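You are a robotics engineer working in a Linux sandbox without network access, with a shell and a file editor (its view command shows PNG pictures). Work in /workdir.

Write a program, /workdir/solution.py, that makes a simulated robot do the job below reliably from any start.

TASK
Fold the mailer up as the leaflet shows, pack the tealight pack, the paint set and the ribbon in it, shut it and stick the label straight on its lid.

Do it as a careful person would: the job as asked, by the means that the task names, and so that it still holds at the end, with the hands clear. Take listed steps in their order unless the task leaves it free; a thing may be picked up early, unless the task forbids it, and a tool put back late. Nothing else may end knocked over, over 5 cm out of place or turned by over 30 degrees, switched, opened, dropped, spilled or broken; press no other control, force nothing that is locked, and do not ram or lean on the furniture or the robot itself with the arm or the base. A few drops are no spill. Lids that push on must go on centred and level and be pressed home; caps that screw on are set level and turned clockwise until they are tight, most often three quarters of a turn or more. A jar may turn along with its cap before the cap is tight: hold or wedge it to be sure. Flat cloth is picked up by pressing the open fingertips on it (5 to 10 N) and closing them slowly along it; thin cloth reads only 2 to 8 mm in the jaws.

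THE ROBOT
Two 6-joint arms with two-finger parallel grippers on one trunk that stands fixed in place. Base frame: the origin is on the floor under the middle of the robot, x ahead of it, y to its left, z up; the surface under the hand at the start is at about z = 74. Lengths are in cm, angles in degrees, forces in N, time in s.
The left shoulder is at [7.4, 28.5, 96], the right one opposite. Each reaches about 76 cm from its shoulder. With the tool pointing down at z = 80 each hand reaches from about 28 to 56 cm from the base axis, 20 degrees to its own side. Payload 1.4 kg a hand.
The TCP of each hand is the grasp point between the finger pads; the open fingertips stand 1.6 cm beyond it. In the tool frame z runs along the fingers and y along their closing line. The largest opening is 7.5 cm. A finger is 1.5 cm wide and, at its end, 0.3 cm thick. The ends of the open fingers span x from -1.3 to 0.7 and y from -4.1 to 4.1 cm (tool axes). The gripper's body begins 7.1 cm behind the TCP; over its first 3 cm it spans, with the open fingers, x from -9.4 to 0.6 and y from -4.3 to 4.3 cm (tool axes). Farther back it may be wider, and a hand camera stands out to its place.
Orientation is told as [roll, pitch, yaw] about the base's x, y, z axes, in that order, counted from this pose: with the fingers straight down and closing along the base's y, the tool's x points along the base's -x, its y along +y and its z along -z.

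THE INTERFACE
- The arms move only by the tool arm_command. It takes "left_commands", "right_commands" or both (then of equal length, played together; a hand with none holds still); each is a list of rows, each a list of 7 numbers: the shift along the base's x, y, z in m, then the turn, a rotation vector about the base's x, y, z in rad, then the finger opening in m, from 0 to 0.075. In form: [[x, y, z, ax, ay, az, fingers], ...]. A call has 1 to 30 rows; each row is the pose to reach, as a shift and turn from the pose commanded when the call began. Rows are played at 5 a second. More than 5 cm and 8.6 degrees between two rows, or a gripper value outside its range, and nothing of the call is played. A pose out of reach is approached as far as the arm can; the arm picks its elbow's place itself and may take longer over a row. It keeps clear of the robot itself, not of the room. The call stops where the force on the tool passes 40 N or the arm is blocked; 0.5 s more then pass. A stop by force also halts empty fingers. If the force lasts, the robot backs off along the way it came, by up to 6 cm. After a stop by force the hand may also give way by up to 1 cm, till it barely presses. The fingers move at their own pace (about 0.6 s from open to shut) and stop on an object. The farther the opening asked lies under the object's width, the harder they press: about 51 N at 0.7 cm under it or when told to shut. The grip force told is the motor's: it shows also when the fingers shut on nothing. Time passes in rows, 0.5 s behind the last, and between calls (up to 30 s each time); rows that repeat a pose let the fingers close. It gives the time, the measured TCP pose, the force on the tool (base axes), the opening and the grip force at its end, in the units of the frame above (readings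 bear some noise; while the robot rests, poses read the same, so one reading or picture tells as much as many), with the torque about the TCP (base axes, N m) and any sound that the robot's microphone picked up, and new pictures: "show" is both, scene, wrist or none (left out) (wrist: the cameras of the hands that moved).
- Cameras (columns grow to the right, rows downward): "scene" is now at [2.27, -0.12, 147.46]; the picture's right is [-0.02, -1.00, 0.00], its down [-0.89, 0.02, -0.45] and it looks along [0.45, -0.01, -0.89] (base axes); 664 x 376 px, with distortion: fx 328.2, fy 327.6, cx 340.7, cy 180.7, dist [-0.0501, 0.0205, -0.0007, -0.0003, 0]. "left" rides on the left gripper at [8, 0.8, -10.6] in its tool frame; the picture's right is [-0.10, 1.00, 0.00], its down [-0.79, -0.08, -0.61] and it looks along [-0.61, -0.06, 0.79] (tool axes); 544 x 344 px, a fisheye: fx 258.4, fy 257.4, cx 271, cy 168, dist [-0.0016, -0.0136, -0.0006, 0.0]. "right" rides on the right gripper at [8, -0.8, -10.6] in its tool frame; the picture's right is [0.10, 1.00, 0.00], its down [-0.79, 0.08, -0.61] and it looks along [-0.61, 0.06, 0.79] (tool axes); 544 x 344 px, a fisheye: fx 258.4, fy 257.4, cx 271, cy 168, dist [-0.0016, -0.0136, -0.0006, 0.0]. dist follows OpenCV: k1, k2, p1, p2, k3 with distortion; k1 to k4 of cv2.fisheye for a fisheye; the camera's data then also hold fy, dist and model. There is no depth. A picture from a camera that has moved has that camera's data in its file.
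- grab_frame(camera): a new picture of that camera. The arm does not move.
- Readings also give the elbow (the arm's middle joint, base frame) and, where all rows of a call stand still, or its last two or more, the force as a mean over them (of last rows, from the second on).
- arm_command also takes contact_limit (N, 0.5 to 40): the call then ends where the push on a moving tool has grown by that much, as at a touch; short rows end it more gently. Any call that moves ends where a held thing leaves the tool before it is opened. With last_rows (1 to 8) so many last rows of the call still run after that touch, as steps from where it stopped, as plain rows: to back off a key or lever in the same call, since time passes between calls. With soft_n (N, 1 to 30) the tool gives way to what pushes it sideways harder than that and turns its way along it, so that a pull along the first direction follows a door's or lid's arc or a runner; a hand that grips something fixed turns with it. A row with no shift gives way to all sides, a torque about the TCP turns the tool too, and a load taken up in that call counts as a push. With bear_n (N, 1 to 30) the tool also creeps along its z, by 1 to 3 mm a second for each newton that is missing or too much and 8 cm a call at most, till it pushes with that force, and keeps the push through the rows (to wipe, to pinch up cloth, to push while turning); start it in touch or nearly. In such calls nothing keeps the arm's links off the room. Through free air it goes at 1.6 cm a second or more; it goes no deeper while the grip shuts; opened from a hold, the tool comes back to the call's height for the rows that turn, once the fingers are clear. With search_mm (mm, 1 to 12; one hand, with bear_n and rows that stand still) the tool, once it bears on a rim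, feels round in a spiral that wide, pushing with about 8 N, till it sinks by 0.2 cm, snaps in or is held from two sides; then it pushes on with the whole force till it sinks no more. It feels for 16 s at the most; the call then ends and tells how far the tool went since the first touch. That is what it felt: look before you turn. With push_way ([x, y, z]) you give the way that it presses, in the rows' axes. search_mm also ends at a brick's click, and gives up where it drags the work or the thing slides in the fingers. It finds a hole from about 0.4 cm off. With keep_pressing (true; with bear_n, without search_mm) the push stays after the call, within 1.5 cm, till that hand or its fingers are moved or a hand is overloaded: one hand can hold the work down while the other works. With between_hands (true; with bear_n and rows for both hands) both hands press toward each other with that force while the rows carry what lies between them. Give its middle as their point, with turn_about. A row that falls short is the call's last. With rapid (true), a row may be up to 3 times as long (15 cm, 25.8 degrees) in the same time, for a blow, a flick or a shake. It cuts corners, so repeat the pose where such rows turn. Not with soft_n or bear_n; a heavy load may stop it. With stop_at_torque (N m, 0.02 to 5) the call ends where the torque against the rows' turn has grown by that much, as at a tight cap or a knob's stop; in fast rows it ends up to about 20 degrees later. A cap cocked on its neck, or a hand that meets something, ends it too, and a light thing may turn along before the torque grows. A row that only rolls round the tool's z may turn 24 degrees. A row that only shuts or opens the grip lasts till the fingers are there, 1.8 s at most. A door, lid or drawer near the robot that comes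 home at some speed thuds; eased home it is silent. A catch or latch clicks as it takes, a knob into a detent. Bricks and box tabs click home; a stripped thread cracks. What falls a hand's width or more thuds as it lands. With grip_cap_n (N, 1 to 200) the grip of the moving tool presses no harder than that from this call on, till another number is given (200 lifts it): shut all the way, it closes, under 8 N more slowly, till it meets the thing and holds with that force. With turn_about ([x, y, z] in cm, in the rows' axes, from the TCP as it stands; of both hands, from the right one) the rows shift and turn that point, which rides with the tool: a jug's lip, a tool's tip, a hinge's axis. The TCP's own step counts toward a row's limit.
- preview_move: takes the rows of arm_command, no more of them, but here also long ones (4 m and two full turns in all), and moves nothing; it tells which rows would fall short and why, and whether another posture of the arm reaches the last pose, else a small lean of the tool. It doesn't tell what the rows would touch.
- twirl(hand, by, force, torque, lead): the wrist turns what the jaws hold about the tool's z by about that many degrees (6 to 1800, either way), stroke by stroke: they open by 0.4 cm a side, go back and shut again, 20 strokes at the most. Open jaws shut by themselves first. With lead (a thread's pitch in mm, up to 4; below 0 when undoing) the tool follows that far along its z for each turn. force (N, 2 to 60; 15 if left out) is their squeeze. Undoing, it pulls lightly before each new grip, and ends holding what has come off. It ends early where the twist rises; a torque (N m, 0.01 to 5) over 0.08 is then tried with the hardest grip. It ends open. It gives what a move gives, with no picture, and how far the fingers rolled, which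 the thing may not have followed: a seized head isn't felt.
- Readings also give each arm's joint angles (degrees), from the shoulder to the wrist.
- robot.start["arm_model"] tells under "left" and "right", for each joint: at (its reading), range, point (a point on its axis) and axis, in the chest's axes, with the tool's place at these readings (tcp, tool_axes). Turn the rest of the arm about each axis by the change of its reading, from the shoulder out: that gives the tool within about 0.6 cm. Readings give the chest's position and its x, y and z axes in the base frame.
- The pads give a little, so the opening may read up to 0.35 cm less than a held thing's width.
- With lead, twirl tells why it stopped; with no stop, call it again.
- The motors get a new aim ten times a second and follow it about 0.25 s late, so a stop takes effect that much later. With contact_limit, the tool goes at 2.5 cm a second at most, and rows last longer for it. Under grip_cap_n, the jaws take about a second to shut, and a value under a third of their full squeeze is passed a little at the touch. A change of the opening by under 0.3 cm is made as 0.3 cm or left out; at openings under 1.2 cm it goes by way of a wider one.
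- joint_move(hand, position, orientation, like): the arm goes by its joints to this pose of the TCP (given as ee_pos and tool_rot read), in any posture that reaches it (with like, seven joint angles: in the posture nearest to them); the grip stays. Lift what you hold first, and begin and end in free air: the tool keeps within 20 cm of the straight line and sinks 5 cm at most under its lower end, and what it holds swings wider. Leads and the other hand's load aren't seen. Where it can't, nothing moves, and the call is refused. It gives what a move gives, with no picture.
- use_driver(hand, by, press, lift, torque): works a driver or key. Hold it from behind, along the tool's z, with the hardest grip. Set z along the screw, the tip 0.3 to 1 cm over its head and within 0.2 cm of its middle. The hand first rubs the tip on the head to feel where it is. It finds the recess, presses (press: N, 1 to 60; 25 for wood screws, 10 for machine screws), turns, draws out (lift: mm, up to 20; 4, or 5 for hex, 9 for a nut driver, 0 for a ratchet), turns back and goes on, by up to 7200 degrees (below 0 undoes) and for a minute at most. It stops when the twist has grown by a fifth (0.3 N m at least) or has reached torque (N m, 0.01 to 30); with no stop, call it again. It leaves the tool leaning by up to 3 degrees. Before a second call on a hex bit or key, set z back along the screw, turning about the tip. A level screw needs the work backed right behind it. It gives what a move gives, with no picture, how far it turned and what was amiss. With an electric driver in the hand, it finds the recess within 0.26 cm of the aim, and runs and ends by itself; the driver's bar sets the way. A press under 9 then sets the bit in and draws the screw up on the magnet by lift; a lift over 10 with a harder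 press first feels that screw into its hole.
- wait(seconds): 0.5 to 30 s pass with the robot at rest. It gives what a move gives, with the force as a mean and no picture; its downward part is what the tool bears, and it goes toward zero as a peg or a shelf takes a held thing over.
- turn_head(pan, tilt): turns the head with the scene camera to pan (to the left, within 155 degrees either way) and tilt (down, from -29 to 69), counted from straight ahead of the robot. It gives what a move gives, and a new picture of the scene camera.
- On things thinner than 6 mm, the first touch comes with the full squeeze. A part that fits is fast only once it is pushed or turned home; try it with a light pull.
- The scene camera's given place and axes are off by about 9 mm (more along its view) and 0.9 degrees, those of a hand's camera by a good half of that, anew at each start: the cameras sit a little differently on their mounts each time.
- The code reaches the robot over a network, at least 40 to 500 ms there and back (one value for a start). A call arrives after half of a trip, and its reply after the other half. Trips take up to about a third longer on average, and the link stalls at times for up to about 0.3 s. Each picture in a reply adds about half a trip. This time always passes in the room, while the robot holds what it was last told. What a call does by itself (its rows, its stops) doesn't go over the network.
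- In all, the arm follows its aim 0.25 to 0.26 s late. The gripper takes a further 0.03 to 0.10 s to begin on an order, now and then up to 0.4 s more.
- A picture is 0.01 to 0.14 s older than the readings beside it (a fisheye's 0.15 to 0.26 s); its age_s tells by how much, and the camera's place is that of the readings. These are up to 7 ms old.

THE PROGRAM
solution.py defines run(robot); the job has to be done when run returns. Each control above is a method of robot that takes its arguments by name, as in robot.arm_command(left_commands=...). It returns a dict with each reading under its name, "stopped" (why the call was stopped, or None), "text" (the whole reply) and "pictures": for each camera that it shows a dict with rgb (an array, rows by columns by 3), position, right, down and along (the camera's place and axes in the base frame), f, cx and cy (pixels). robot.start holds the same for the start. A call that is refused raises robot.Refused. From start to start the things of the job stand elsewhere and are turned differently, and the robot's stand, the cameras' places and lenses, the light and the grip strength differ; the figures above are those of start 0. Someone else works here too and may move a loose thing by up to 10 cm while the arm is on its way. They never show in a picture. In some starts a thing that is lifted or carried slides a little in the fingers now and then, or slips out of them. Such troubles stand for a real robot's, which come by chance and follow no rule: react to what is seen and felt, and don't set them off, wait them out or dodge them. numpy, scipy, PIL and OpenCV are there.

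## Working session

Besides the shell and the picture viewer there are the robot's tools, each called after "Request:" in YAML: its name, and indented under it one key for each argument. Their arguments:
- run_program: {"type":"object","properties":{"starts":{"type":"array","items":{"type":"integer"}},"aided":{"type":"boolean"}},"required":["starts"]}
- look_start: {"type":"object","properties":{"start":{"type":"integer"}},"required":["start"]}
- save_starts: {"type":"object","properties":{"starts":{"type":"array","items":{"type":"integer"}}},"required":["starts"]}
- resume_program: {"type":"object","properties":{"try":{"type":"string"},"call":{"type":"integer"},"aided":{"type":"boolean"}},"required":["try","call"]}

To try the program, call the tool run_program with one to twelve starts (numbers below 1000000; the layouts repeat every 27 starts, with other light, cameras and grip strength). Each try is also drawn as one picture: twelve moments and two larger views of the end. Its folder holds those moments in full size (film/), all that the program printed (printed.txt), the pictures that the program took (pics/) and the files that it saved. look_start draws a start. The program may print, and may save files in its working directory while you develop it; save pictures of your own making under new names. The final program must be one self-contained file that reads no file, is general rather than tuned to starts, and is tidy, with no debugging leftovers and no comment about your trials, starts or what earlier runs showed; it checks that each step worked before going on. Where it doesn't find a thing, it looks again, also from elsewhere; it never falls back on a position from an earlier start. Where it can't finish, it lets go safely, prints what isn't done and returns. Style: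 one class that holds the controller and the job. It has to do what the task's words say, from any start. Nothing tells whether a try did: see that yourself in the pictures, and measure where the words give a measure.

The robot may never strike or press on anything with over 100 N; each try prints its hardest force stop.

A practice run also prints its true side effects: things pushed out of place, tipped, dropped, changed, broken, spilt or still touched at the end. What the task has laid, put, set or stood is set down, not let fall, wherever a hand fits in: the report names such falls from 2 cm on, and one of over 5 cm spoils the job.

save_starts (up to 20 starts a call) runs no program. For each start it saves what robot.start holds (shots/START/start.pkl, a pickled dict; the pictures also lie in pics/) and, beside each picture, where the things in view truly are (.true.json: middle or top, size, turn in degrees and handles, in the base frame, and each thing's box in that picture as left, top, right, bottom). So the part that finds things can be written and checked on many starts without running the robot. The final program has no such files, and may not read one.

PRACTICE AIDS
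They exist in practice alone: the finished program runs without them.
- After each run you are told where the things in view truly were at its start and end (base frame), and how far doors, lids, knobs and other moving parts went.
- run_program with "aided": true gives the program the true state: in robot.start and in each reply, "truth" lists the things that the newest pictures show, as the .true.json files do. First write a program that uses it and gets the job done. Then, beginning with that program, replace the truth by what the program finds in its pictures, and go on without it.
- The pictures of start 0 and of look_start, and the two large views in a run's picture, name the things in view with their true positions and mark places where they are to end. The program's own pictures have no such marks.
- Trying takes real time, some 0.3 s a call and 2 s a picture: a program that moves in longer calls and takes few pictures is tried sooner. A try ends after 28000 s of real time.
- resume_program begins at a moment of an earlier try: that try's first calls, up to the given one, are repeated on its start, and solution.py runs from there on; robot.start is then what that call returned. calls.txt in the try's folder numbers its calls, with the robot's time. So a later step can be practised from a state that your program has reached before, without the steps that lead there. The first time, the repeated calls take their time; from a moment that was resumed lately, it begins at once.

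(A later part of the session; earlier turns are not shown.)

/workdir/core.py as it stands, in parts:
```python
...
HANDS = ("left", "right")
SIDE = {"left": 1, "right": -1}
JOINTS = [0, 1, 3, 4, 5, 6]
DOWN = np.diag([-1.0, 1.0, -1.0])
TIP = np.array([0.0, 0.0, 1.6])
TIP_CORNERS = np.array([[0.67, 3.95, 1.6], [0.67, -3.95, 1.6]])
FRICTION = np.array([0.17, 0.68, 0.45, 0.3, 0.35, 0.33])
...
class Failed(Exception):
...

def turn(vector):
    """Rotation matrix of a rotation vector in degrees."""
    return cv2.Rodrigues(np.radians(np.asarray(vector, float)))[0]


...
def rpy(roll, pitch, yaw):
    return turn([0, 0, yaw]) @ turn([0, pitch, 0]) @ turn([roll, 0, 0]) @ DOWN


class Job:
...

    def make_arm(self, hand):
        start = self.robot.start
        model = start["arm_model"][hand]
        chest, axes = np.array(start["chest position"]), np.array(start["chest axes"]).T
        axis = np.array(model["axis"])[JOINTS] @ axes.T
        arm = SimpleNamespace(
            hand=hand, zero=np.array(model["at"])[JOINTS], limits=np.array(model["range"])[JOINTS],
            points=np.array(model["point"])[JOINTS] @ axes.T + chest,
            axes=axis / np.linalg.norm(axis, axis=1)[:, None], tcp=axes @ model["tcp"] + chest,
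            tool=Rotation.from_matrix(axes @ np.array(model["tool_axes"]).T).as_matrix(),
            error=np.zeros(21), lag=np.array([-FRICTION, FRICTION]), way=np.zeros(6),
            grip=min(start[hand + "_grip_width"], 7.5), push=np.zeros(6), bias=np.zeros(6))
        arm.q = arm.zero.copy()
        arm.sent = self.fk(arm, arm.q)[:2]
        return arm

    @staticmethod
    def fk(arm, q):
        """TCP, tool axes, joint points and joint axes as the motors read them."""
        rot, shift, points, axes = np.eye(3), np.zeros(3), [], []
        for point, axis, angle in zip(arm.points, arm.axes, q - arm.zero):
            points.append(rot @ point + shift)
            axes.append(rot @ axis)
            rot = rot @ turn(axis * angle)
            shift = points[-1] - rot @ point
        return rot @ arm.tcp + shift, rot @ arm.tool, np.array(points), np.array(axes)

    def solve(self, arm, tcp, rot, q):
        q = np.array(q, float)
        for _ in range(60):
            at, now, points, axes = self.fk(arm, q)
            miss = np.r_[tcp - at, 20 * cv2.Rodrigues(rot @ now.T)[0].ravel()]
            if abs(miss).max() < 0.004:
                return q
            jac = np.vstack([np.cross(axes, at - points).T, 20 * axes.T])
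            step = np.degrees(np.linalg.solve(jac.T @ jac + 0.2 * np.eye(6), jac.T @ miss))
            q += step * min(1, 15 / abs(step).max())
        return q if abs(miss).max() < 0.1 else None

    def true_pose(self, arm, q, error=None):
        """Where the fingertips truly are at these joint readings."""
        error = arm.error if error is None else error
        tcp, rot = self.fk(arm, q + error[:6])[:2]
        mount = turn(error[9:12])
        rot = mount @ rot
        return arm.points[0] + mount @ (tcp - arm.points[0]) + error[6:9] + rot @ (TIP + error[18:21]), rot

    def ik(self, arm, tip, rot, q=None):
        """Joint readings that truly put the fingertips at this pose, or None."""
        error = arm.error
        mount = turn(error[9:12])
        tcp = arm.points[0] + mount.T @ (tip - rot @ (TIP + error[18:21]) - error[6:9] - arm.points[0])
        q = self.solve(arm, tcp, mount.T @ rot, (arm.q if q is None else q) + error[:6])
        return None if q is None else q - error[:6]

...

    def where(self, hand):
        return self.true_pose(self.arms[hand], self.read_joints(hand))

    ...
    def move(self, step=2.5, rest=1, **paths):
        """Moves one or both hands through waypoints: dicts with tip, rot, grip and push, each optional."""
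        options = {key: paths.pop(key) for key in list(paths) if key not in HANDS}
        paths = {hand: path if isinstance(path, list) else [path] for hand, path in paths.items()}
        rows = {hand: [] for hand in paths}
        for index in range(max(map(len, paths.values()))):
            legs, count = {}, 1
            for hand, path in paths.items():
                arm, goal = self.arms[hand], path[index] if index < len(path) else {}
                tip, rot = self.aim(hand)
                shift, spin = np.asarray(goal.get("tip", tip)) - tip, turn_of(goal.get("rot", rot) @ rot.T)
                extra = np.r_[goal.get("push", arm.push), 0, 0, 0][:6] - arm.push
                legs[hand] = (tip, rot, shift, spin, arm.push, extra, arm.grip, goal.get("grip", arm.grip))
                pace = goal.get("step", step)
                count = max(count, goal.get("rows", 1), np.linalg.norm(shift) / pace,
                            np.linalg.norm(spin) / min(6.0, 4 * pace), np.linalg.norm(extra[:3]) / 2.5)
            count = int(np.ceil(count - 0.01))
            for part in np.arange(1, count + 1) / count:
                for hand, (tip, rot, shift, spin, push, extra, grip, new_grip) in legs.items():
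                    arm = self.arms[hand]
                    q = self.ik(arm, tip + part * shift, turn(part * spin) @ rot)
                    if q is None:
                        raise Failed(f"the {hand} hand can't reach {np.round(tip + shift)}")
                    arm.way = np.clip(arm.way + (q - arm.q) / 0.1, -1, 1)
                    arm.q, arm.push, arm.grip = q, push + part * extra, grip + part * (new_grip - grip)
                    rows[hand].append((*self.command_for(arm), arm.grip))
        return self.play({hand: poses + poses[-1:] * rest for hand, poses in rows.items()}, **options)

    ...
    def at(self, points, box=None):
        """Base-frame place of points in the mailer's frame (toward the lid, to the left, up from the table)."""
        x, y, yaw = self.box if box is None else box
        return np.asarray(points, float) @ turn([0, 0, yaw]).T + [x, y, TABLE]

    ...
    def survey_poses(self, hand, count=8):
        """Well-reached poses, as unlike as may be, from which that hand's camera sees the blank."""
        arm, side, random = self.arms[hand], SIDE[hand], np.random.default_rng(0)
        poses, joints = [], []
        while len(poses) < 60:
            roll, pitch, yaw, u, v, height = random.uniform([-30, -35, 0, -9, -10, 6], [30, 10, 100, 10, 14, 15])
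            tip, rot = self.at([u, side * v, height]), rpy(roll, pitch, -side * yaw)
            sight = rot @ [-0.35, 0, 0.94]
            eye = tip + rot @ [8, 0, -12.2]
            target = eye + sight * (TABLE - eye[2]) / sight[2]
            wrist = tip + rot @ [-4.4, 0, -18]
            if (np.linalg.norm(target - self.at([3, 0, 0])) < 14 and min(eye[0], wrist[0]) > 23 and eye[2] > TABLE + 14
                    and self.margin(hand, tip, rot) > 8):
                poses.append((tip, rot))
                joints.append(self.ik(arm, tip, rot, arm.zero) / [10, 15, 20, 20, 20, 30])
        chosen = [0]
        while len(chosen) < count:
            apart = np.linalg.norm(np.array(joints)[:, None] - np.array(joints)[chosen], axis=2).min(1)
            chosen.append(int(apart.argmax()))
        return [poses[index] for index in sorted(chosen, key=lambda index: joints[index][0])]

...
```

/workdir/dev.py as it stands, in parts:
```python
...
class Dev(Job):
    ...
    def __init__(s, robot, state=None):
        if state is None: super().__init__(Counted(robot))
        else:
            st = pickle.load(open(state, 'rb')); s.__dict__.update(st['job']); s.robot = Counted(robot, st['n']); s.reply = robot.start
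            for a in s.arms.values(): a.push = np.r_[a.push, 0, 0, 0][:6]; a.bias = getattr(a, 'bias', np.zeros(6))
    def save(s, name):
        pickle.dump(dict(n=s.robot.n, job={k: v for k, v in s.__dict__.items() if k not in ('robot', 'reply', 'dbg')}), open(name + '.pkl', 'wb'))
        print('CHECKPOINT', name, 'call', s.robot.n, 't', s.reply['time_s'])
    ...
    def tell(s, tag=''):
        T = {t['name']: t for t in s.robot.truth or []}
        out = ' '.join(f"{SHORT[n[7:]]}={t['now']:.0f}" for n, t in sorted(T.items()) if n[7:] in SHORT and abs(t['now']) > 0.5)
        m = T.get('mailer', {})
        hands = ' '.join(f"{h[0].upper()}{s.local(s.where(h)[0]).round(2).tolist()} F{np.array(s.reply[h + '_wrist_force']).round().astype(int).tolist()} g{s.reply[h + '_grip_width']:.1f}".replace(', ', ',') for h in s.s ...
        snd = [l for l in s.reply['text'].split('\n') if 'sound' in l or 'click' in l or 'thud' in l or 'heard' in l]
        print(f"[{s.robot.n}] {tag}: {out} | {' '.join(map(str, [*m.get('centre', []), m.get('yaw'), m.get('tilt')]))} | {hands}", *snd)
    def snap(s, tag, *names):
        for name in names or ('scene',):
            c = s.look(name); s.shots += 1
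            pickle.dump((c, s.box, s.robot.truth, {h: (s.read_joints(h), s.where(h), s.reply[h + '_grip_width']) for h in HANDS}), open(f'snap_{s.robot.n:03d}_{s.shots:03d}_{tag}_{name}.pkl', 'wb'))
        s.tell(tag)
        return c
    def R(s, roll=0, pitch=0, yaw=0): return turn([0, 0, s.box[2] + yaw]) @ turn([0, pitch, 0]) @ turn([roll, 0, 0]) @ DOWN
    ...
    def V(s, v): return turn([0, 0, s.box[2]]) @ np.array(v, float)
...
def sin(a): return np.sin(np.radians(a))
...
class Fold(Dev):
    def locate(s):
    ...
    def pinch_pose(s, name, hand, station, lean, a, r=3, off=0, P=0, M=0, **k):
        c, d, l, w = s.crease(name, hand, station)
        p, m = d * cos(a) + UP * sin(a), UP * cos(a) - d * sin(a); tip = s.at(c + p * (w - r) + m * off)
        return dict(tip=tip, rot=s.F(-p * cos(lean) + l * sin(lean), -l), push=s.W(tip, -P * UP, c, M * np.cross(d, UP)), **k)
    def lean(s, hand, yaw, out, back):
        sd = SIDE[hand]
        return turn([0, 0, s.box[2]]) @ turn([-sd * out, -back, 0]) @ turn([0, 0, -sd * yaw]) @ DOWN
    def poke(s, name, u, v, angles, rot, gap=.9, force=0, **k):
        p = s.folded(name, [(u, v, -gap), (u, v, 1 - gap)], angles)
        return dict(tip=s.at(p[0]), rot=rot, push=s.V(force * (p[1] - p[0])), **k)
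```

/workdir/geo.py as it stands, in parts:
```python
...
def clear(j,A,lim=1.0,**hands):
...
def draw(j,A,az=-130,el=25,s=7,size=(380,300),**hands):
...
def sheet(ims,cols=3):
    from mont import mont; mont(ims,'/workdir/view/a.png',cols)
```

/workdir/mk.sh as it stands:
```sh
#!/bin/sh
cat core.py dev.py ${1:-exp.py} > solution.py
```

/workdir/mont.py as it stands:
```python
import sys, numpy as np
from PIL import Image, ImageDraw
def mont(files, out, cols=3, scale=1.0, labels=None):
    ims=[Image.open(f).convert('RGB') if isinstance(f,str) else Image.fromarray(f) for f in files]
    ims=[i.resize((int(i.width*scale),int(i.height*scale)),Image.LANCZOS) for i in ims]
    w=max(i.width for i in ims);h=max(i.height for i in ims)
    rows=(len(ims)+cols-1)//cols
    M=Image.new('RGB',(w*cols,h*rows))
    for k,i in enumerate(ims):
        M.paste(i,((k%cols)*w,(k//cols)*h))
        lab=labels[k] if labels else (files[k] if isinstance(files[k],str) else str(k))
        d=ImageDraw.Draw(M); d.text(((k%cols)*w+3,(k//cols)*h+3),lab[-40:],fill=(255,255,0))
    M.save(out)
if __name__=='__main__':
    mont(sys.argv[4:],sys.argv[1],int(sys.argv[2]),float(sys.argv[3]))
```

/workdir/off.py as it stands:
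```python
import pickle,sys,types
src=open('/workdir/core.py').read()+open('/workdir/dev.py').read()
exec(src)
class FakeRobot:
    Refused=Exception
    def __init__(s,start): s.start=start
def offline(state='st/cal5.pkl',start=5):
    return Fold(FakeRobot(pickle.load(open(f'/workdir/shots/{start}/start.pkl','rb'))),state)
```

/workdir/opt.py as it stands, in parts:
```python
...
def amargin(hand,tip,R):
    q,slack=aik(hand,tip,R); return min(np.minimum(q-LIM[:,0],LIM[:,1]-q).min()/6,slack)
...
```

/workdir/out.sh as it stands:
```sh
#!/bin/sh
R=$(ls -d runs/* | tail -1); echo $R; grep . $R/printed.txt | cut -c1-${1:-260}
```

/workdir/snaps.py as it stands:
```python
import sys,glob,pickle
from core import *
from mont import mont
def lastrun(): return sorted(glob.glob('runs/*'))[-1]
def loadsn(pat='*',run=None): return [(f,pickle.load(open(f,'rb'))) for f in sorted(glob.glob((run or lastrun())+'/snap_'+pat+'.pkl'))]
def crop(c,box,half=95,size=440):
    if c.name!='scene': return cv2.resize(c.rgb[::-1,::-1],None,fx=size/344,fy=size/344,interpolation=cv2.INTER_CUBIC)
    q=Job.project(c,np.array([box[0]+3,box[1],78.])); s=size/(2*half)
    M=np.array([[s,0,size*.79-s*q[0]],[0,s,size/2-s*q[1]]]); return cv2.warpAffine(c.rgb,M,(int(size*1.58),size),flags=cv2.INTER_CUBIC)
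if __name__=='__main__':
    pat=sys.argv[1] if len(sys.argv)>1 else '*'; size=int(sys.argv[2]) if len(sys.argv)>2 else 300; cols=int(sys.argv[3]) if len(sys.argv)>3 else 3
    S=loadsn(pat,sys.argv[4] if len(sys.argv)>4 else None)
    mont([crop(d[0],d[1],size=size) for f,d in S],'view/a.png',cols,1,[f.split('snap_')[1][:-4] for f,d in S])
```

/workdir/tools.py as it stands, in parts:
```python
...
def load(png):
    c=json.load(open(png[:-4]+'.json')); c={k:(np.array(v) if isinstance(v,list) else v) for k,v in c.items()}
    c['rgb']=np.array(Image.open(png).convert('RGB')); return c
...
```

View /workdir/view/a.png

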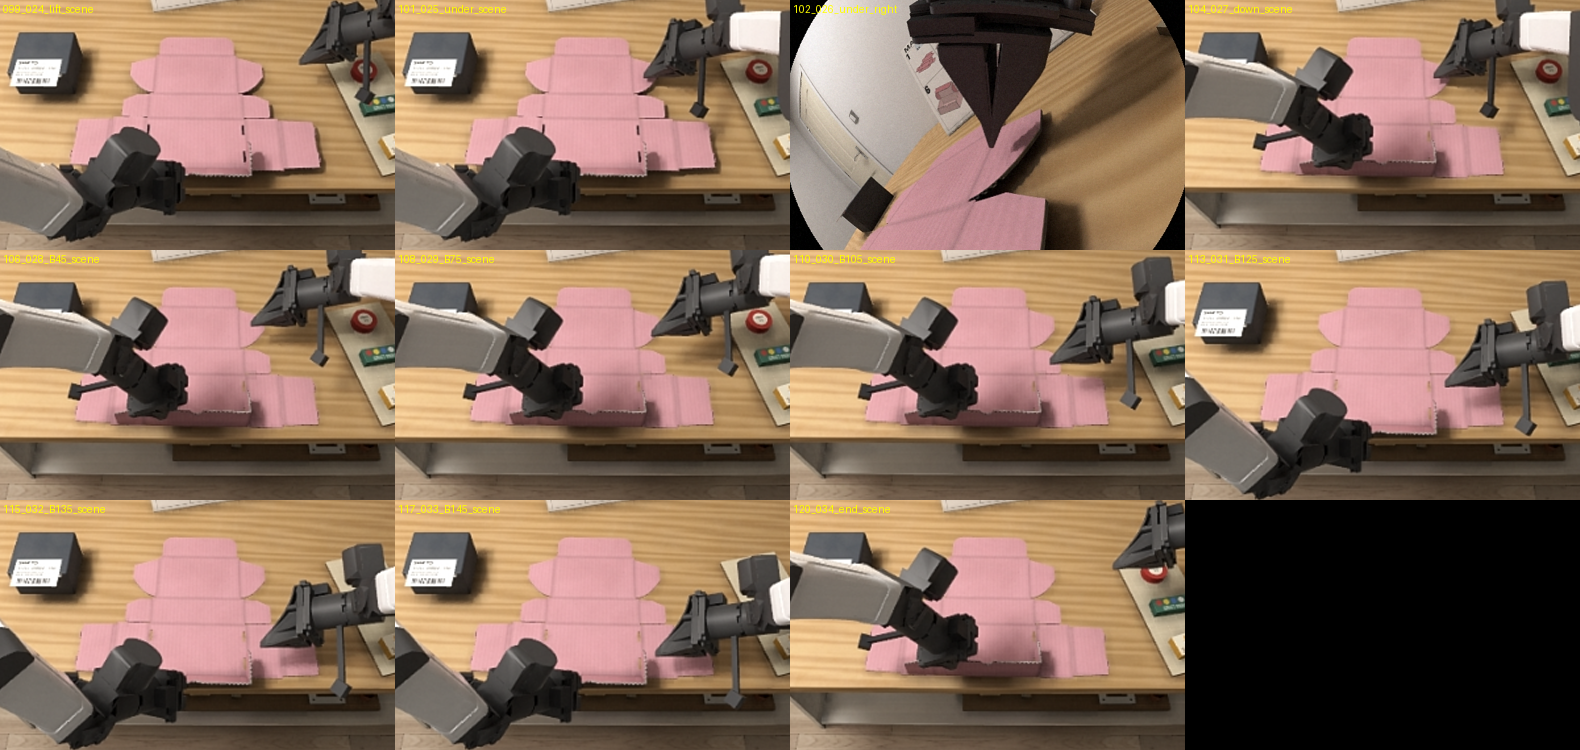

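```bash
cd /workdir; cat >> dev.py <<'EOF'
    def rolled(s, hand, w, angle):
        T = turn(s.V([-SIDE[hand] * angle, 0, 0])); c = s.at([0, 9.82 * SIDE[hand], 0])
        return {**w, 'tip': c + T @ (w['tip'] - c), 'rot': T @ w['rot']}
EOF
cat > exp.py <<'EOF'
def exp(robot):
    j = Fold(robot, '/workdir/st/ear1.pkl'); j.show = ['right']
    hold = lambda a, **k: j.pinch_pose('F', 'left', 6, 30, a, **k)
    j.move(right=dict(tip=j.at([5, -25, 14])))
    j.move(left=hold(90, P=1, M=18)); j.box = np.array([40.2, 0, 0]); j.move(left=hold(90, P=1, M=18, step=1), rest=2); j.tell('moved'); j.locate()
    j.move(left=j.rolled('left', hold(85, M=12), 14), right=dict(tip=j.at([15.5, -20, 8]), rot=j.lean('right', 0, 45, 20))); j.snap('lift')
    j.move(right=[dict(tip=j.at([15.5, -17, 1.8])), dict(tip=j.at([15.5, -9.5, 1.8]))]); j.snap('under', 'scene', 'right')
    def wing(b):
        d = np.interp(b, [90, 140], [9.9, 8]); f = .6 * (.406 * b + 7) / d
        return j.poke('L', 5.62 + d, np.interp(b, [15, 90], [-9, -7.5]), {'B': b}, j.lean('right', 0, np.interp(b, [15, 40], [45, 58]), np.interp(b, [15, 60], [20, 10])), gap=np.interp(b, [30, 90], [1.5, .3]), force=f)
    j.move(left=hold(90, P=12, M=25), right=wing(25)); j.snap('down')
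    for part in ([35, 45], [55, 65, 75], [85, 95, 105]):
        j.move(right=[wing(b) for b in part], left=hold(90, P=12, M=45), rest=2); j.snap('B%d' % part[-1])
    j.move(left=[hold(70, P=10), hold(55, P=8)]); j.tell('F55')
    for part in ([115, 125], [135], [145], [155]):
        j.move(right=[wing(b) for b in part], rest=2); j.snap('B%d' % part[-1])
    j.move(right=[{**wing(b), 'push': [0, 0, 0]} for b in (130, 110, 90, 70)] + [dict(tip=j.at([10, -22, 14]))]); j.move(left=[hold(75, P=10, M=10), hold(90, P=10, M=18)]); j.snap('end')
    j.save('B')
EOF
./mk.sh
```

```text
(no output)
```

Request:
resume_program:
  try: "024_start5"
  call: 94
  aided: true

```text
start 5: the program ran to its end; ended at 286 s after 28 calls; force stops 0; side effects: parcel front is still touched; picture: runs/026_start5/film.png
truly, at the start (base frame, cm): mailer middle [42.6, -3.6, 74.1], turned -86.0 degrees; tealight pack middle [42.2, -40.5, 75.9], turned -73.0 degrees; mailer inside top [43.0, -3.6, 74.3], turned -86.0 degrees; paint set middle [50.9, -38.3, 75.9], turned -80.0 degrees; ribbon middle [59.6, -36.1, 75.8], turned -76.0 degrees; label middle [54.5, 31.0, 81.5], turned -90.0 degrees; mailer left front ear middle [33.0, 7.7, 74.1], turned to -0.0 degrees (shut 90.0, open 0.0); mailer front wall middle [33.8, -4.3, 74.1], turned to -0.0 degrees (shut 90.0, open 0.0); mailer left outer wall middle [41.6, 9.4, 74.1], turned to -0.0 degrees (shut 90.0, open 0.0); mailer left wall top middle [41.3, 12.8, 74.1], turned to 0.0 degrees (shut 90.0, open 0.0); mailer left inner wall middle [41.0, 16.3, 74.1], turned to 0.0 degrees (shut 90.0, open 0.0); mailer left back ear middle [50.3, 9.0, 74.1], turned to 0.0 degrees (shut 90.0, open 0.0); mailer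 right front ear middle [34.9, -16.2, 74.1], turned to -0.0 degrees (shut 90.0, open 0.0); mailer back wall middle [51.4, -2.9, 74.1], turned to -0.0 degrees (shut 90.0, open 0.0); mailer right outer wall middle [43.6, -16.6, 74.1], turned to -0.0 degrees (shut 90.0, open 0.0); mailer right wall top middle [43.8, -20.0, 74.1], turned to 0.0 degrees (shut 90.0, open 0.0)
truly, at the end (base frame, cm): mailer middle [42.1, 0.5, 74.2], turned -90.0 degrees; tealight pack middle [42.2, -40.5, 75.9], turned -73.0 degrees; mailer inside top [42.5, 0.5, 74.3], turned -90.0 degrees; paint set middle [50.9, -38.3, 75.9], turned -80.0 degrees; ribbon middle [59.6, -36.1, 75.8], turned -76.0 degrees; label middle [54.5, 31.0, 81.5], turned -90.0 degrees; mailer left front ear middle [36.3, 12.5, 77.2], turned to 0.2 degrees (shut 90.0, open 0.0); mailer front wall middle [36.3, 0.5, 77.3], turned to 88.6 degrees (shut 90.0, open 0.0); mailer left outer wall middle [42.0, 13.5, 74.2], turned to 0.5 degrees (shut 90.0, open 0.0); mailer left wall top middle [42.0, 17.0, 74.2], turned to 1.2 degrees (shut 90.0, open 0.0); mailer left inner wall middle [42.0, 20.4, 74.3], turned to 0.8 degrees (shut 90.0, open 0.0); mailer left back ear middle [50.7, 12.5, 74.2], turned to 1.2 degrees (shut 90.0, open 0.0); mailer right front ear middle [38.9, -8.9, 77.2], turned to 91.7 degrees (shut 90.0, open 0.0); mailer back wall middle [50.9, 0.5, 74.2], turned to 0.0 degrees (shut 90.0, open 0.0); mailer right inner wall middle [42.1, -19.4, 74.2], turned to -0.3 degrees (shut 90.0, open 0.0); mailer right wall top middle [42.1, -16.0, 74.2], turned to -0.4 degrees (shut 90.0, open 0.0)
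truly, parts that move: mailer left front ear turns from 90 (shut) to 0 (open) degrees: -0 at the start, -0 to 0.6 on the way, 0.2 at the end; mailer front wall turns from 90 (shut) to 0 (open) degrees: -0 at the start, -0 to 92.4 on the way, 88.6 at the end; mailer left outer wall turns from 90 (shut) to 0 (open) degrees: -0 at the start, -0 to 2.7 on the way, 0.5 at the end; mailer left wall top turns from 90 (shut) to 0 (open) degrees: 0 at the start, 0 to 6.6 on the way, 1.2 at the end; mailer left inner wall turns from 90 (shut) to 0 (open) degrees: 0 at the start, 0 to 0.8 on the way, 0.8 at the end; mailer left back ear turns from 90 (shut) to 0 (open) degrees: 0 at the start, 0 to 1.4 on the way, 1.2 at the end; mailer right front ear turns from 90 (shut) to 0 (open) degrees: -0 at the start, -0 to 97.8 on the way, 91.7 at the end; mailer back wall turns from 90 (shut) to 0 (open) degrees: -0 at the start, -0 to 8 on the way, 0 at the end
```

```bash
cd /workdir; ./out.sh; python3 snaps.py '*' 250 4
```

```text
runs/026_start5
[97] moved: F=89 rfe=92 | 40.9 -0.4 74.2 -90.0 0 | R[10.33,-27.84,14.23] F[-2,0,0] g0.0
[99] lift: F=86 lbe=1 lo=3 lt=7 | 41.1 0.0 76.5 -90.0 10 | R[15.52,-20.04,7.77] F[1,-1,0] g0.0
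[102] under: F=86 lfe=1 lo=3 lt=6 rw=2 ro=-1 | 41.6 0.5 76.5 -88.0 9 | R[16.37,-10.47,2.36] F[0,-2,1] g0.0
[104] down: B=8 F=92 lo=1 lt=1 L=2 rw=15 ro=1 | 41.6 1.3 74.3 -88.0 2 | R[15.37,-9.72,2.5] F[-3,-1,-1] g0.0
[106] B45: F=91 li=1 lt=1 rw=9 | 41.6 1.3 74.1 -88.0 0 | R[13.34,-8.39,6.64] F[2,-1,0] g0.0
[108] B75: F=91 lt=1 rfe=92 rw=9 | 41.6 1.3 74.1 -88.0 0 | R[7.77,-7.59,9.42] F[1,-1,0] g0.0
[110] B105: F=91 li=1 lt=1 rfe=92 | 41.6 1.3 74.1 -88.0 0 | R[1.76,-7.27,8.49] F[1,0,-1] g0.0
[111] F55: F=54 lt=1 rfe=92 | 42.0 0.5 74.2 -90.0 0 | R[1.75,-7.26,8.5] F[1,0,-1] g0.0
[113] B125: F=54 li=1 lt=1 rfe=92 | 42.0 0.5 74.2 -90.0 0 | R[-1.05,-7.58,6.34] F[1,-1,0] g0.0
[115] B135: F=54 li=1 lt=1 rfe=91 | 42.0 0.5 74.2 -90.0 0 | R[-1.45,-7.73,5.4] F[2,-1,2] g0.0
[117] B145: F=54 li=1 lt=1 rfe=94 | 42.0 0.5 74.2 -90.0 0 | R[-1.39,-7.4,5.19] F[1,0,5] g0.0
[119] B155: F=54 lt=1 rfe=98 | 42.0 0.5 74.2 -90.0 0 | R[-1.26,-7.12,4.96] F[2,1,9] g0.0
[122] end: F=89 lbe=1 li=1 lt=1 rfe=92 | 42.1 0.5 74.2 -90.0 0 | R[10.03,-22.16,14.1] F[-1,0,0] g0.0
CHECKPOINT B call 122 t 285.7
```

View /workdir/view/a.png

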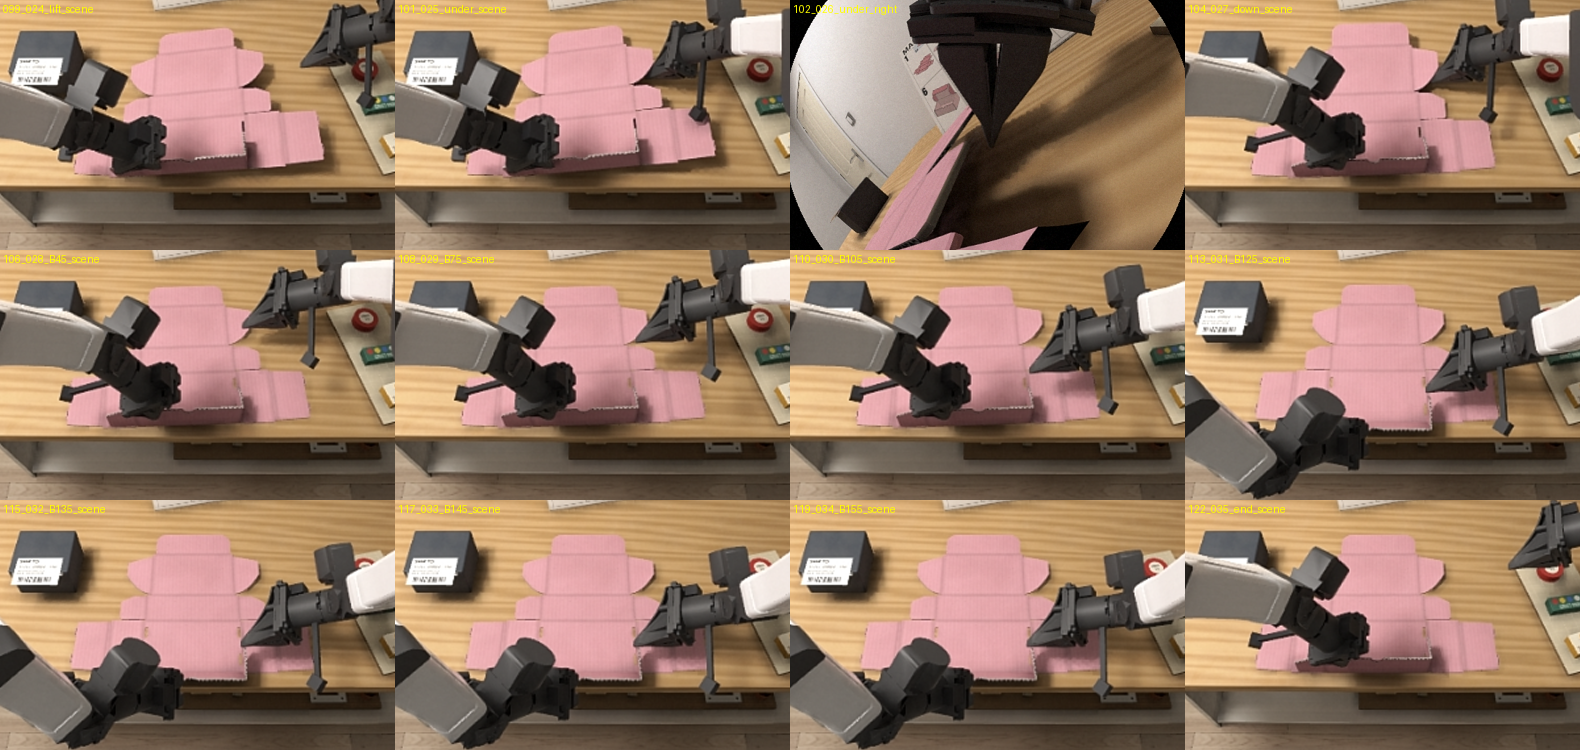

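```bash
cd /workdir; cat >> dev.py <<'EOF'
    def fork(s, hand, b, push=1):
        sd = SIDE[hand]; I = lambda *v: np.interp(b, [25, 60, 90, 120, 150], v)
        d = I(9.3, 9.3, 9.3, 8.5, 7.5); R = s.lean(hand, I(10, 40, 70, 95, 120), I(70, 66, 62, 60, 60), I(15, 10, 0, 0, 0)); g = I(7.5, 6, 4.5, 4, 3.5)
        w = s.poke('L', 5.62 + d, 6.3 * sd, {'B': b}, R, gap=I(1.3, 1, .5, .3, .3), force=push * .6 * (.406 * b + 7) / d, grip=g)
        w['tip'] = w['tip'] - sd * R[:, 1] * g / 2 - .5 * R[:, 0]
        return w
EOF
cat > t1.py <<'EOF'
from opt import *
j=offline()
ims=[]
for box in ((41,0,0),(39,13,0)):
  j.box=np.array(box,float)
  for b in (25,45,60,75,90,105,120,135,150):
    f=np.interp(b,[100,115],[90,55]); A={'F':f,'rfe':90,'B':b}; H=dict(left=j.pinch_pose('F','left',6,30,f,grip=.3),right=j.fork('right',b))
    print(b,'%.1f'%amargin('right',H['right']['tip'],H['right']['rot']),clear(j,A,**H).replace('F:f+=0.0 F:f-=0.0','') if box[1]==0 else '')
    if box[1]==0: ims.append(draw(j,A,az=-100,el=20,**H))
sheet(ims)
EOF
python3 t1.py
```

```text
25 4.3 Lm55  lfe:f+=1.0 lfe:f-=1.0 | Rm23 L:f-=0.2 rw:f-=-0.1 | hands=15.0
45 4.5 Lm55  lfe:f+=1.0 lfe:f-=1.0 | Rm25 L:f-=0.0 rw:body=0.6 rw:f-=-0.1 | hands=12.5
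60 4.7 Lm55  lfe:f+=1.0 lfe:f-=1.0 | Rm26 L:f-=0.0 rw:body=0.1 rw:f-=-0.1 rw:rack=1.0 | hands=10.9
75 4.8 Lm55  lfe:f+=1.0 lfe:f-=1.0 | Rm26 L:f-=0.1 rw:body=-0.1 rw:f-=-0.1 rw:rack=0.6 | hands=9.6
90 4.8 Lm55  lfe:f+=1.0 lfe:f-=1.0 | Rm26 L:f-=0.3 T:f+=0.7 rw:body=-0.1 rw:f-=0.3 rw:rack=0.8 | hands=8.9
105 5.1 Lm42  lfe:f+=1.0 lfe:f-=1.0 | Rm28 L:f+=0.8 L:f-=0.2 T:f+=-0.1 rw:body=-0.1 rw:f+=1.0 rw:f-=0.5 rw:rack=0.8 | hands=9.9
120 5.3 Lm22  lfe:f+=1.0 lfe:f-=1.0 | Rm29 L:f+=-0.1 L:f-=0.1 T:f+=-0.0 rw:body=-0.0 rw:f+=-0.0 rw:f-=0.7 rw:rack=0.8 | hands=12.1
135 5.4 Lm22  T:body=0.8 T:rack=-0.1 lfe:f+=1.0 lfe:f-=1.0 | Rm29 L:f+=-0.1 L:f-=0.1 T:f+=0.7 rfe:f+=-0.1 rw:body=0.1 rw:f+=-0.1 rw:f-=0.9 rw:rack=0.8 | hands=11.7
150 5.1 Lm22  L:f+=-0.1 T:body=-0.1 T:f+=-0.1 T:f-=-0.1 T:rack=-0.1 lfe:f+=1.0 lfe:f-=1.0 lw:f+=-0.1 | Rm30 B:f-=1.0 L:f+=-0.1 L:f-=0.1 rfe:f+=-0.1 rw:body=0.4 rw:f+=-0.1 | hands=12.3
25 6.3 
45 6.5 
60 6.7 
75 6.6 
90 6.5 
105 6.9 
120 7.2 
135 7.4 
150 7.6 
```

```bash
cd /workdir; sed -i 's/c = s.at(\[0, 9.82 \* SIDE\[hand\], 0\])/c = s.at([0, 14.6 * SIDE[hand], 0])/' dev.py; cat >> dev.py <<'EOF'
    def lidpush(s, hand, b, push=1):
        sd = SIDE[hand]; I = lambda *v: np.interp(b, [35, 60, 90, 120, 150], v)
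        d = I(9.3, 9.3, 9.3, 8, 6.5); R = s.lean(hand, 0, I(70, 70, 66, 55, 42), I(12, 5, 0, 0, 5))
        return s.poke('L', 5.62 + d, I(7, 7, 6.5, 6, 6) * sd, {'B': b}, R, gap=I(1.3, 1, .8, .5, .3), force=push * .6 * (.406 * b + 7) / d, grip=0)
EOF
cat > t1.py <<'EOF'
from opt import *
j=offline()
for box in ((41,0,0),(39,13,0)):
  j.box=np.array(box,float)
  for b in (35,60,75,90,105,120,135,150):
    f=np.interp(b,[100,115],[90,55]); A={'F':f,'rfe':90,'B':b}; H=dict(left=j.pinch_pose('F','left',6,25,f,grip=.3),right=j.lidpush('right',b))
    print(b,'%.1f'%amargin('right',H['right']['tip'],H['right']['rot']),clear(j,A,2,**H).split('|',1)[1] if box[1]==0 else '')
EOF
python3 t1.py
cat > exp.py <<'EOF'
def exp(robot):
    j = Fold(robot, '/workdir/st/ear1.pkl'); j.show = ['right']
    hold = lambda a, **k: j.pinch_pose('F', 'left', 6, 30, a, **k)
    j.move(right=dict(tip=j.at([5, -25, 14])))
    j.move(left=hold(90, P=1, M=18)); j.box = np.array([40.2, 0, 0]); j.move(left=hold(90, P=1, M=18, step=1), rest=2); j.tell('moved'); j.locate()
    w = j.lidpush('right', 35, 0); out = lambda w, d: {**w, 'tip': w['tip'] - d * w['rot'][:, 2]}
    j.move(left=[j.rolled('left', hold(80, M=8), a) for a in (8, 16, 24)], right=out(w, 12)); j.snap('lift')
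    j.move(right=w); j.snap('under', 'scene', 'right')
    j.move(left=[j.rolled('left', hold(a, M=18), r) for a, r in ((83, 16), (87, 8))] + [hold(90, P=12, M=30)], right=[w, w, j.lidpush('right', 40)]); j.snap('down')
    wing = lambda b, p=1: j.lidpush('right', b, p)
    for part in ([55, 65, 75], [85, 95, 105]):
        j.move(right=[wing(b) for b in part], left=hold(90, P=12, M=35), rest=2); j.snap('B%d' % part[-1])
    j.move(left=[hold(70, P=10), hold(55, P=8)]); j.tell('F55')
    for part in ([115, 125], [135], [145], [155]):
        j.move(right=[wing(b) for b in part], rest=2); j.snap('B%d' % part[-1])
    j.move(right=[wing(b, 0) for b in (130, 110, 90, 70)] + [out(wing(70, 0), 10)]); j.move(left=[hold(75, P=10, M=10), hold(90, P=10, M=18)]); j.snap('end')
    j.save('B')
EOF
./mk.sh
```

```text
35 3.8  Rm20 table:rack=1.7 L:f+=-0.1 L:f-=0.4 rw:body=1.6 rw:f+=-0.1 rw:f-=-0.1 | hands=19.4
60 3.4  Rm18 L:f+=-0.1 L:f-=0.1 rw:body=0.7 rw:f+=-0.1 rw:f-=-0.1 rw:rack=1.5 | hands=16.1
75 3.6  Rm19 L:f+=-0.1 L:f-=-0.1 rw:body=0.1 rw:f+=-0.1 rw:f-=-0.1 rw:rack=1.1 | hands=13.8
90 3.9  Rm21 L:f+=0.0 L:f-=0.0 rw:body=0.1 rw:f+=0.0 rw:f-=0.0 | hands=11.8
105 4.8  Rm27 L:f+=-0.1 L:f-=-0.1 rw:body=1.0 rw:f+=0.2 rw:f-=0.0 | hands=12.8
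120 5.8  Rm32 B:f+=1.6 B:f-=1.4 L:f+=-0.1 L:f-=-0.1 rw:body=1.8 rw:f+=0.7 rw:f-=0.2 | hands=14.6
135 7.1  Rm40 B:f+=0.9 B:f-=0.7 L:f+=-0.1 L:f-=-0.1 rw:f+=1.1 rw:f-=0.5 | hands=13.7
150 8.3  Rm47 B:f+=0.2 B:f-=0.1 L:f+=-0.1 L:f-=-0.1 rfe:f-=1.8 rw:f+=1.6 rw:f-=0.9 | hands=13.3
35 5.6 
60 5.0 
75 5.1 
90 5.3 
105 6.2 
120 7.1 
135 8.3 
150 9.6 
```

Request:
resume_program:
  try: "024_start5"
  call: 94
  aided: true

```text
start 5: the program ran to its end; ended at 252 s after 3 calls; force stops 0; side effects: parcel front is still touched; picture: runs/027_start5/film.png
truly, at the start (base frame, cm): mailer middle [42.6, -3.6, 74.1], turned -86.0 degrees; tealight pack middle [42.2, -40.5, 75.9], turned -73.0 degrees; mailer inside top [43.0, -3.6, 74.3], turned -86.0 degrees; paint set middle [50.9, -38.3, 75.9], turned -80.0 degrees; ribbon middle [59.6, -36.1, 75.8], turned -76.0 degrees; label middle [54.5, 31.0, 81.5], turned -90.0 degrees; mailer left front ear middle [33.0, 7.7, 74.1], turned to -0.0 degrees (shut 90.0, open 0.0); mailer front wall middle [33.8, -4.3, 74.1], turned to -0.0 degrees (shut 90.0, open 0.0); mailer left outer wall middle [41.6, 9.4, 74.1], turned to -0.0 degrees (shut 90.0, open 0.0); mailer left wall top middle [41.3, 12.8, 74.1], turned to 0.0 degrees (shut 90.0, open 0.0); mailer left inner wall middle [41.0, 16.3, 74.1], turned to 0.0 degrees (shut 90.0, open 0.0); mailer left back ear middle [50.3, 9.0, 74.1], turned to 0.0 degrees (shut 90.0, open 0.0); mailer right front ear middle [34.9, -16.2, 74.1], turned to -0.0 degrees (shut 90.0, open 0.0); mailer back wall middle [51.4, -2.9, 74.1], turned to -0.0 degrees (shut 90.0, open 0.0); mailer right outer wall middle [43.6, -16.6, 74.1], turned to -0.0 degrees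 (shut 90.0, open 0.0); mailer right wall top middle [43.8, -20.0, 74.1], turned to 0.0 degrees (shut 90.0, open 0.0)
truly, at the end (base frame, cm): mailer middle [41.0, -0.4, 74.2], turned -90.0 degrees; tealight pack middle [42.2, -40.5, 75.9], turned -73.0 degrees; mailer inside top [41.4, -0.4, 74.3], turned -90.0 degrees; paint set middle [50.9, -38.3, 75.9], turned -80.0 degrees; ribbon middle [59.6, -36.1, 75.8], turned -76.0 degrees; label middle [54.5, 31.0, 81.5], turned -90.0 degrees; mailer left front ear middle [35.4, 11.6, 77.2], turned to 0.0 degrees (shut 90.0, open 0.0); mailer front wall middle [35.3, -0.4, 77.3], turned to 89.1 degrees (shut 90.0, open 0.0); mailer left outer wall middle [41.1, 12.6, 74.2], turned to 0.3 degrees (shut 90.0, open 0.0); mailer left wall top middle [41.1, 16.1, 74.2], turned to -0.0 degrees (shut 90.0, open 0.0); mailer left inner wall middle [41.1, 19.5, 74.2], turned to -0.0 degrees (shut 90.0, open 0.0); mailer left back ear middle [49.7, 11.5, 74.2], turned to 0.3 degrees (shut 90.0, open 0.0); mailer right front ear middle [37.8, -9.8, 77.3], turned to 91.6 degrees (shut 90.0, open 0.0); mailer back wall middle [49.8, -0.5, 74.2], turned to -0.0 degrees (shut 90.0, open 0.0); project board middle [50.9, -38.3, 74.4], turned -76.0 degrees; mailer right inner wall middle [40.9, -20.3, 74.3], turned to -0.0 degrees (shut 90.0, open 0.0)
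truly, parts that move: mailer left front ear turns from 90 (shut) to 0 (open) degrees: -0 at the start, -0 to -0 on the way, 0 at the end; mailer front wall turns from 90 (shut) to 0 (open) degrees: -0 at the start, -0 to 90.5 on the way, 89.1 at the end; mailer left outer wall turns from 90 (shut) to 0 (open) degrees: -0 at the start, -0 to 0.3 on the way, 0.3 at the end; mailer left wall top turns from 90 (shut) to 0 (open) degrees: 0 at the start, 0 to 0 on the way, -0 at the end; mailer left inner wall turns from 90 (shut) to 0 (open) degrees: 0 at the start, 0 to 0 on the way, -0 at the end; mailer left back ear turns from 90 (shut) to 0 (open) degrees: 0 at the start, 0 to 0.3 on the way, 0.3 at the end; mailer right front ear turns from 90 (shut) to 0 (open) degrees: -0 at the start, -0 to 91.7 on the way, 91.6 at the end; mailer back wall turns from 90 (shut) to 0 (open) degrees: -0 at the start, -0 to -0 on the way, -0 at the end
```

```bash
cd /workdir; ./out.sh; python3 snaps.py '*' 250 4
```

```text
runs/027_start5
[97] moved: F=89 rfe=92 | 41.0 -0.4 74.2 -90.0 0 | R[10.37,-27.84,14.21] F[-1,0,0] g0.0
Traceback (most recent call last):
  File "solution.py", line 528, in run
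    try: exp(robot)
         ~~~^^^^^^^
  File "solution.py", line 595, in exp
    j.move(left=[j.rolled('left', hold(80, M=8), a) for a in (8, 16, 24)], right=out(w, 12)); j.snap('lift')
    ~~~~~~^^^^^^^^^^^^^^^^^^^^^^^^^^^^^^^^^^^^^^^^^^^^^^^^^^^^^^^^^^^^^^^^^^^^^^^^^^^^^^^^^^
  File "solution.py", line 185, in move
    raise Failed(f"the {hand} hand can't reach {np.round(tip + shift)}")
<run_path>.Failed: the right hand can't reach [ 53. -19.  82.]Traceback (most recent call last):
  File "/workdir/snaps.py", line 13, in <module>
    mont([crop(d[0],d[1],size=size) for f,d in S],'view/a.png',cols,1,[f.split('snap_')[1][:-4] for f,d in S])
    ~~~~^^^^^^^^^^^^^^^^^^^^^^^^^^^^^^^^^^^^^^^^^^^^^^^^^^^^^^^^^^^^^^^^^^^^^^^^^^^^^^^^^^^^^^^^^^^^^^^^^^^^^^
  File "/workdir/mont.py", line 6, in mont
    w=max(i.width for i in ims);h=max(i.height for i in ims)
ValueError: max() iterable argument is empty
```

```bash
cd /workdir; python3 - <<'EOF'
import re
s=open('core.py').read()
a=s.index('    def make_arm(self, hand):'); b=s.index('    def true_pose(')
new='''    def make_arm(self, hand):
        side = SIDE[hand]
        arm = SimpleNamespace(
            hand=hand, limits=np.array(self.robot.start["arm_model"][hand]["range"])[JOINTS],
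            points=np.array([[6, 0, 91.9], [8, 0, 96], [8, 0, 122.4], [2, 0, 146.9], [2, 0, 154.29], [2, 0, 154.29]])
            + [0, 30 * side, 0], axes=np.array([[0, 0, -side], *[[0, 1, 0]] * 3, [-side, 0, 0], [0, 1, 0]], float),
            error=np.zeros(21), lag=np.array([-FRICTION, FRICTION]), way=np.zeros(6),
            grip=min(self.reply[hand + "_grip_width"], 7.5), push=np.zeros(6), bias=np.zeros(6))
        arm.sent = np.array(self.reply[hand + "_ee_pos"]), rpy(*self.reply[hand + "_tool_rot"])
        arm.q = self.solve(arm, *arm.sent)[0]
        return arm

    @staticmethod
    def fk(arm, q):
        """TCP, tool axes, joint points and joint axes as the motors read them."""
        rot, shift, points, axes = np.eye(3), np.zeros(3), [], []
        for point, axis, angle in zip(arm.points, arm.axes, q):
            points.append(rot @ point + shift)
            axes.append(rot @ axis)
            rot = rot @ turn(axis * angle)
            shift = points[-1] - rot @ point
        rot = rot @ turn([90 * SIDE[arm.hand], 0, 0])
        return points[-1] + rot @ WRIST, rot, np.array(points), np.array(axes)

    @staticmethod
    def solve(arm, tcp, rot):
        """Joint readings for a pose of the TCP, and the centimetres of reach that are left."""
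        side, wrist = SIDE[arm.hand], tcp - rot @ WRIST - [6, 30 * SIDE[arm.hand], 96]
        swing = atan(wrist[1], wrist[0])
        rot = turn([0, 0, -swing]) @ rot
        pitch, bend = atan(rot[0, 2], rot[2, 2]) % 360, acos(-side * rot[1, 2])
        out, up = np.hypot(*wrist[:2]) - 2 - 7.39 * sin(pitch), wrist[2] - 7.39 * cos(pitch)
        elbow = acos((out ** 2 + up ** 2 - UPPER_ARM ** 2 - FOREARM ** 2) / (2 * UPPER_ARM * FOREARM))
        shoulder = atan(out, up) - atan(FOREARM * sin(elbow), UPPER_ARM + FOREARM * cos(elbow))
        elbow += atan(6, 24.5)
        x = turn([side * bend, 0, 0]) @ turn([0, -pitch, 0]) @ rot[:, 0]
        return (np.array([-side * swing, shoulder, elbow, pitch - shoulder - elbow, bend, atan(-x[2], x[0])]),
                UPPER_ARM + FOREARM - np.hypot(out, up))

'''
s=s[:a]+new+s[b:]
a=s.index('    def ik(self'); b=s.index('    def where(')
s=s[:a]+'''    def ik(self, arm, tip, rot):
        """Joint readings that truly put the fingertips at this pose, and about how many cm it is within reach."""
        error = arm.error
        mount = turn(error[9:12])
        tcp = arm.points[0] + mount.T @ (tip - rot @ (TIP + error[18:21]) - error[6:9] - arm.points[0])
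        q, slack = self.solve(arm, tcp, mount.T @ rot)
        q -= error[:6]
        return q, min(slack, np.minimum(q - arm.limits[:, 0], arm.limits[:, 1] - q).min() / 4)

    def margin(self, hand, tip, rot):
        return self.ik(self.arms[hand], np.asarray(tip, float), rot)[1]

    def read_joints(self, hand, reply=None):
        reply = reply or self.reply
        return self.solve(self.arms[hand], np.array(reply[hand + "_ee_pos"]), rpy(*reply[hand + "_tool_rot"]))[0]

'''+s[b:]
s=s.replace('''                    q = self.ik(arm, tip + part * shift, turn(part * spin) @ rot)
                    if q is None:
                        raise Failed(f"the {hand} hand can't reach {np.round(tip + shift)}")''','''                    q, margin = self.ik(arm, tip + part * shift, turn(part * spin) @ rot)
                    if margin < 0:
                        raise Failed(f"the {hand} hand can't reach {np.round(tip + part * shift)} {margin:.1f} {q.round()}")''')
s=s.replace("self.margin(hand, tip, rot) > 8","self.margin(hand, tip, rot) > 2").replace("self.ik(arm, tip, rot, arm.zero) /","self.ik(arm, tip, rot)[0] /")
s=s.replace("TIP_CORNERS =","WRIST = np.array([4.4, 0.0, 16.63])\nUPPER_ARM, FOREARM = 26.4, np.hypot(6, 24.5)\nTIP_CORNERS =")
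s=s.replace('''def turn(vector):''','''def sin(angle):
    return np.sin(np.radians(angle))


def cos(angle):
    return np.cos(np.radians(angle))


def acos(value):
    return np.degrees(np.arccos(np.clip(value, -1, 1)))


def atan(y, x):
    return np.degrees(np.arctan2(y, x))


def turn(vector):''')
open('core.py','w').write(s)
d=open('dev.py').read()
d=d.replace("a.bias = getattr(a, 'bias', np.zeros(6))","a.bias = getattr(a, 'bias', np.zeros(6)); n = s.make_arm(a.hand); a.points, a.axes = n.points, n.axes")
open('dev.py','w').write(d)
EOF
cat > dry.py <<'EOF'
"""Dry run of exp.py on an ideal robot without physics."""
import sys,builtins
from off import *
class Dry:
    Refused=Exception
    def __init__(s,n=5):
        s.start=dict(pickle.load(open(f'/workdir/shots/{n}/start.pkl','rb'))); s.start['truth']=[]; s.pose=None; s.t=0
    def arm_command(s,**k):
        r=dict(s.start,stopped=None,text='')
        for h in HANDS:
            a=J[0].arms[h]; t,R=Job.fk(a,a.q)[:2]; r[h+'_ee_pos']=t; e=Rotation.from_matrix(R@DOWN).as_euler('xyz',degrees=True); r[h+'_tool_rot']=e; r[h+'_grip_width']=a.grip
            s.t+=len(k.get(h+'_commands',[]))*.1
        return r
    def grab_frame(s,camera): return s.start
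J=[]; _i=Dev.__init__
def init(s,*a): _i(s,*a); J.append(s)
Dev.__init__=init; Dev.snap=Dev.tell=Dev.save=lambda *a,**k:None; Fold.locate=lambda s:None; Dev.ang=lambda s,k:getattr(s,'angles',{}).get(k,60)
exec(open('/workdir/exp.py').read())
r=Dry(); exp(r); print('dry ok, calls',J[0].robot.n)
EOF
cat > t1.py <<'EOF'
from off import *
for n in (0,5,11,20):
    st=pickle.load(open(f'shots/{n}/start.pkl','rb')); j=Job(FakeRobot(st))
    for h in HANDS: print(j.arms[h].q-np.array(st[h+'_joint angles'])[JOINTS], j.fk(j.arms[h],j.arms[h].q)[0]-st[h+'_ee_pos'])
EOF
python3 t1.py; python3 dry.py 2>&1 | tail -4
```

```text
[ 0.02  0.    0.01 -0.03 -0.01 -0.08] [-0.  0.  0.]
[ 0.03  0.05  0.06 -0.02 -0.01  0.03] [-0. -0.  0.]
[-0.02  0.02  0.04 -0.06  0.   -0.03] [-0. -0. -0.]
[ 0.05 -0.02  0.06 -0.05 -0.05  0.04] [ 0. -0.  0.]
[ 0.01 -0.01  0.07 -0.08  0.    0.01] [-0.  0.  0.]
[ 0.01  0.1  -0.04  0.   -0.05  0.01] [ 0. -0.  0.]
[-0.   -0.01  0.03 -0.04  0.03  0.1 ] [ 0. -0.  0.]
[-0.04  0.01  0.05 -0.03  0.   -0.04] [ 0. -0.  0.]
             ~~~^^^
  File "<string>", line 7, in exp
  File "<string>", line 199, in move
off.Failed: the right hand can't reach [ 51. -25.  87.] -0.5 [ -5.  60.  41.  90.  52. -79.]
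```

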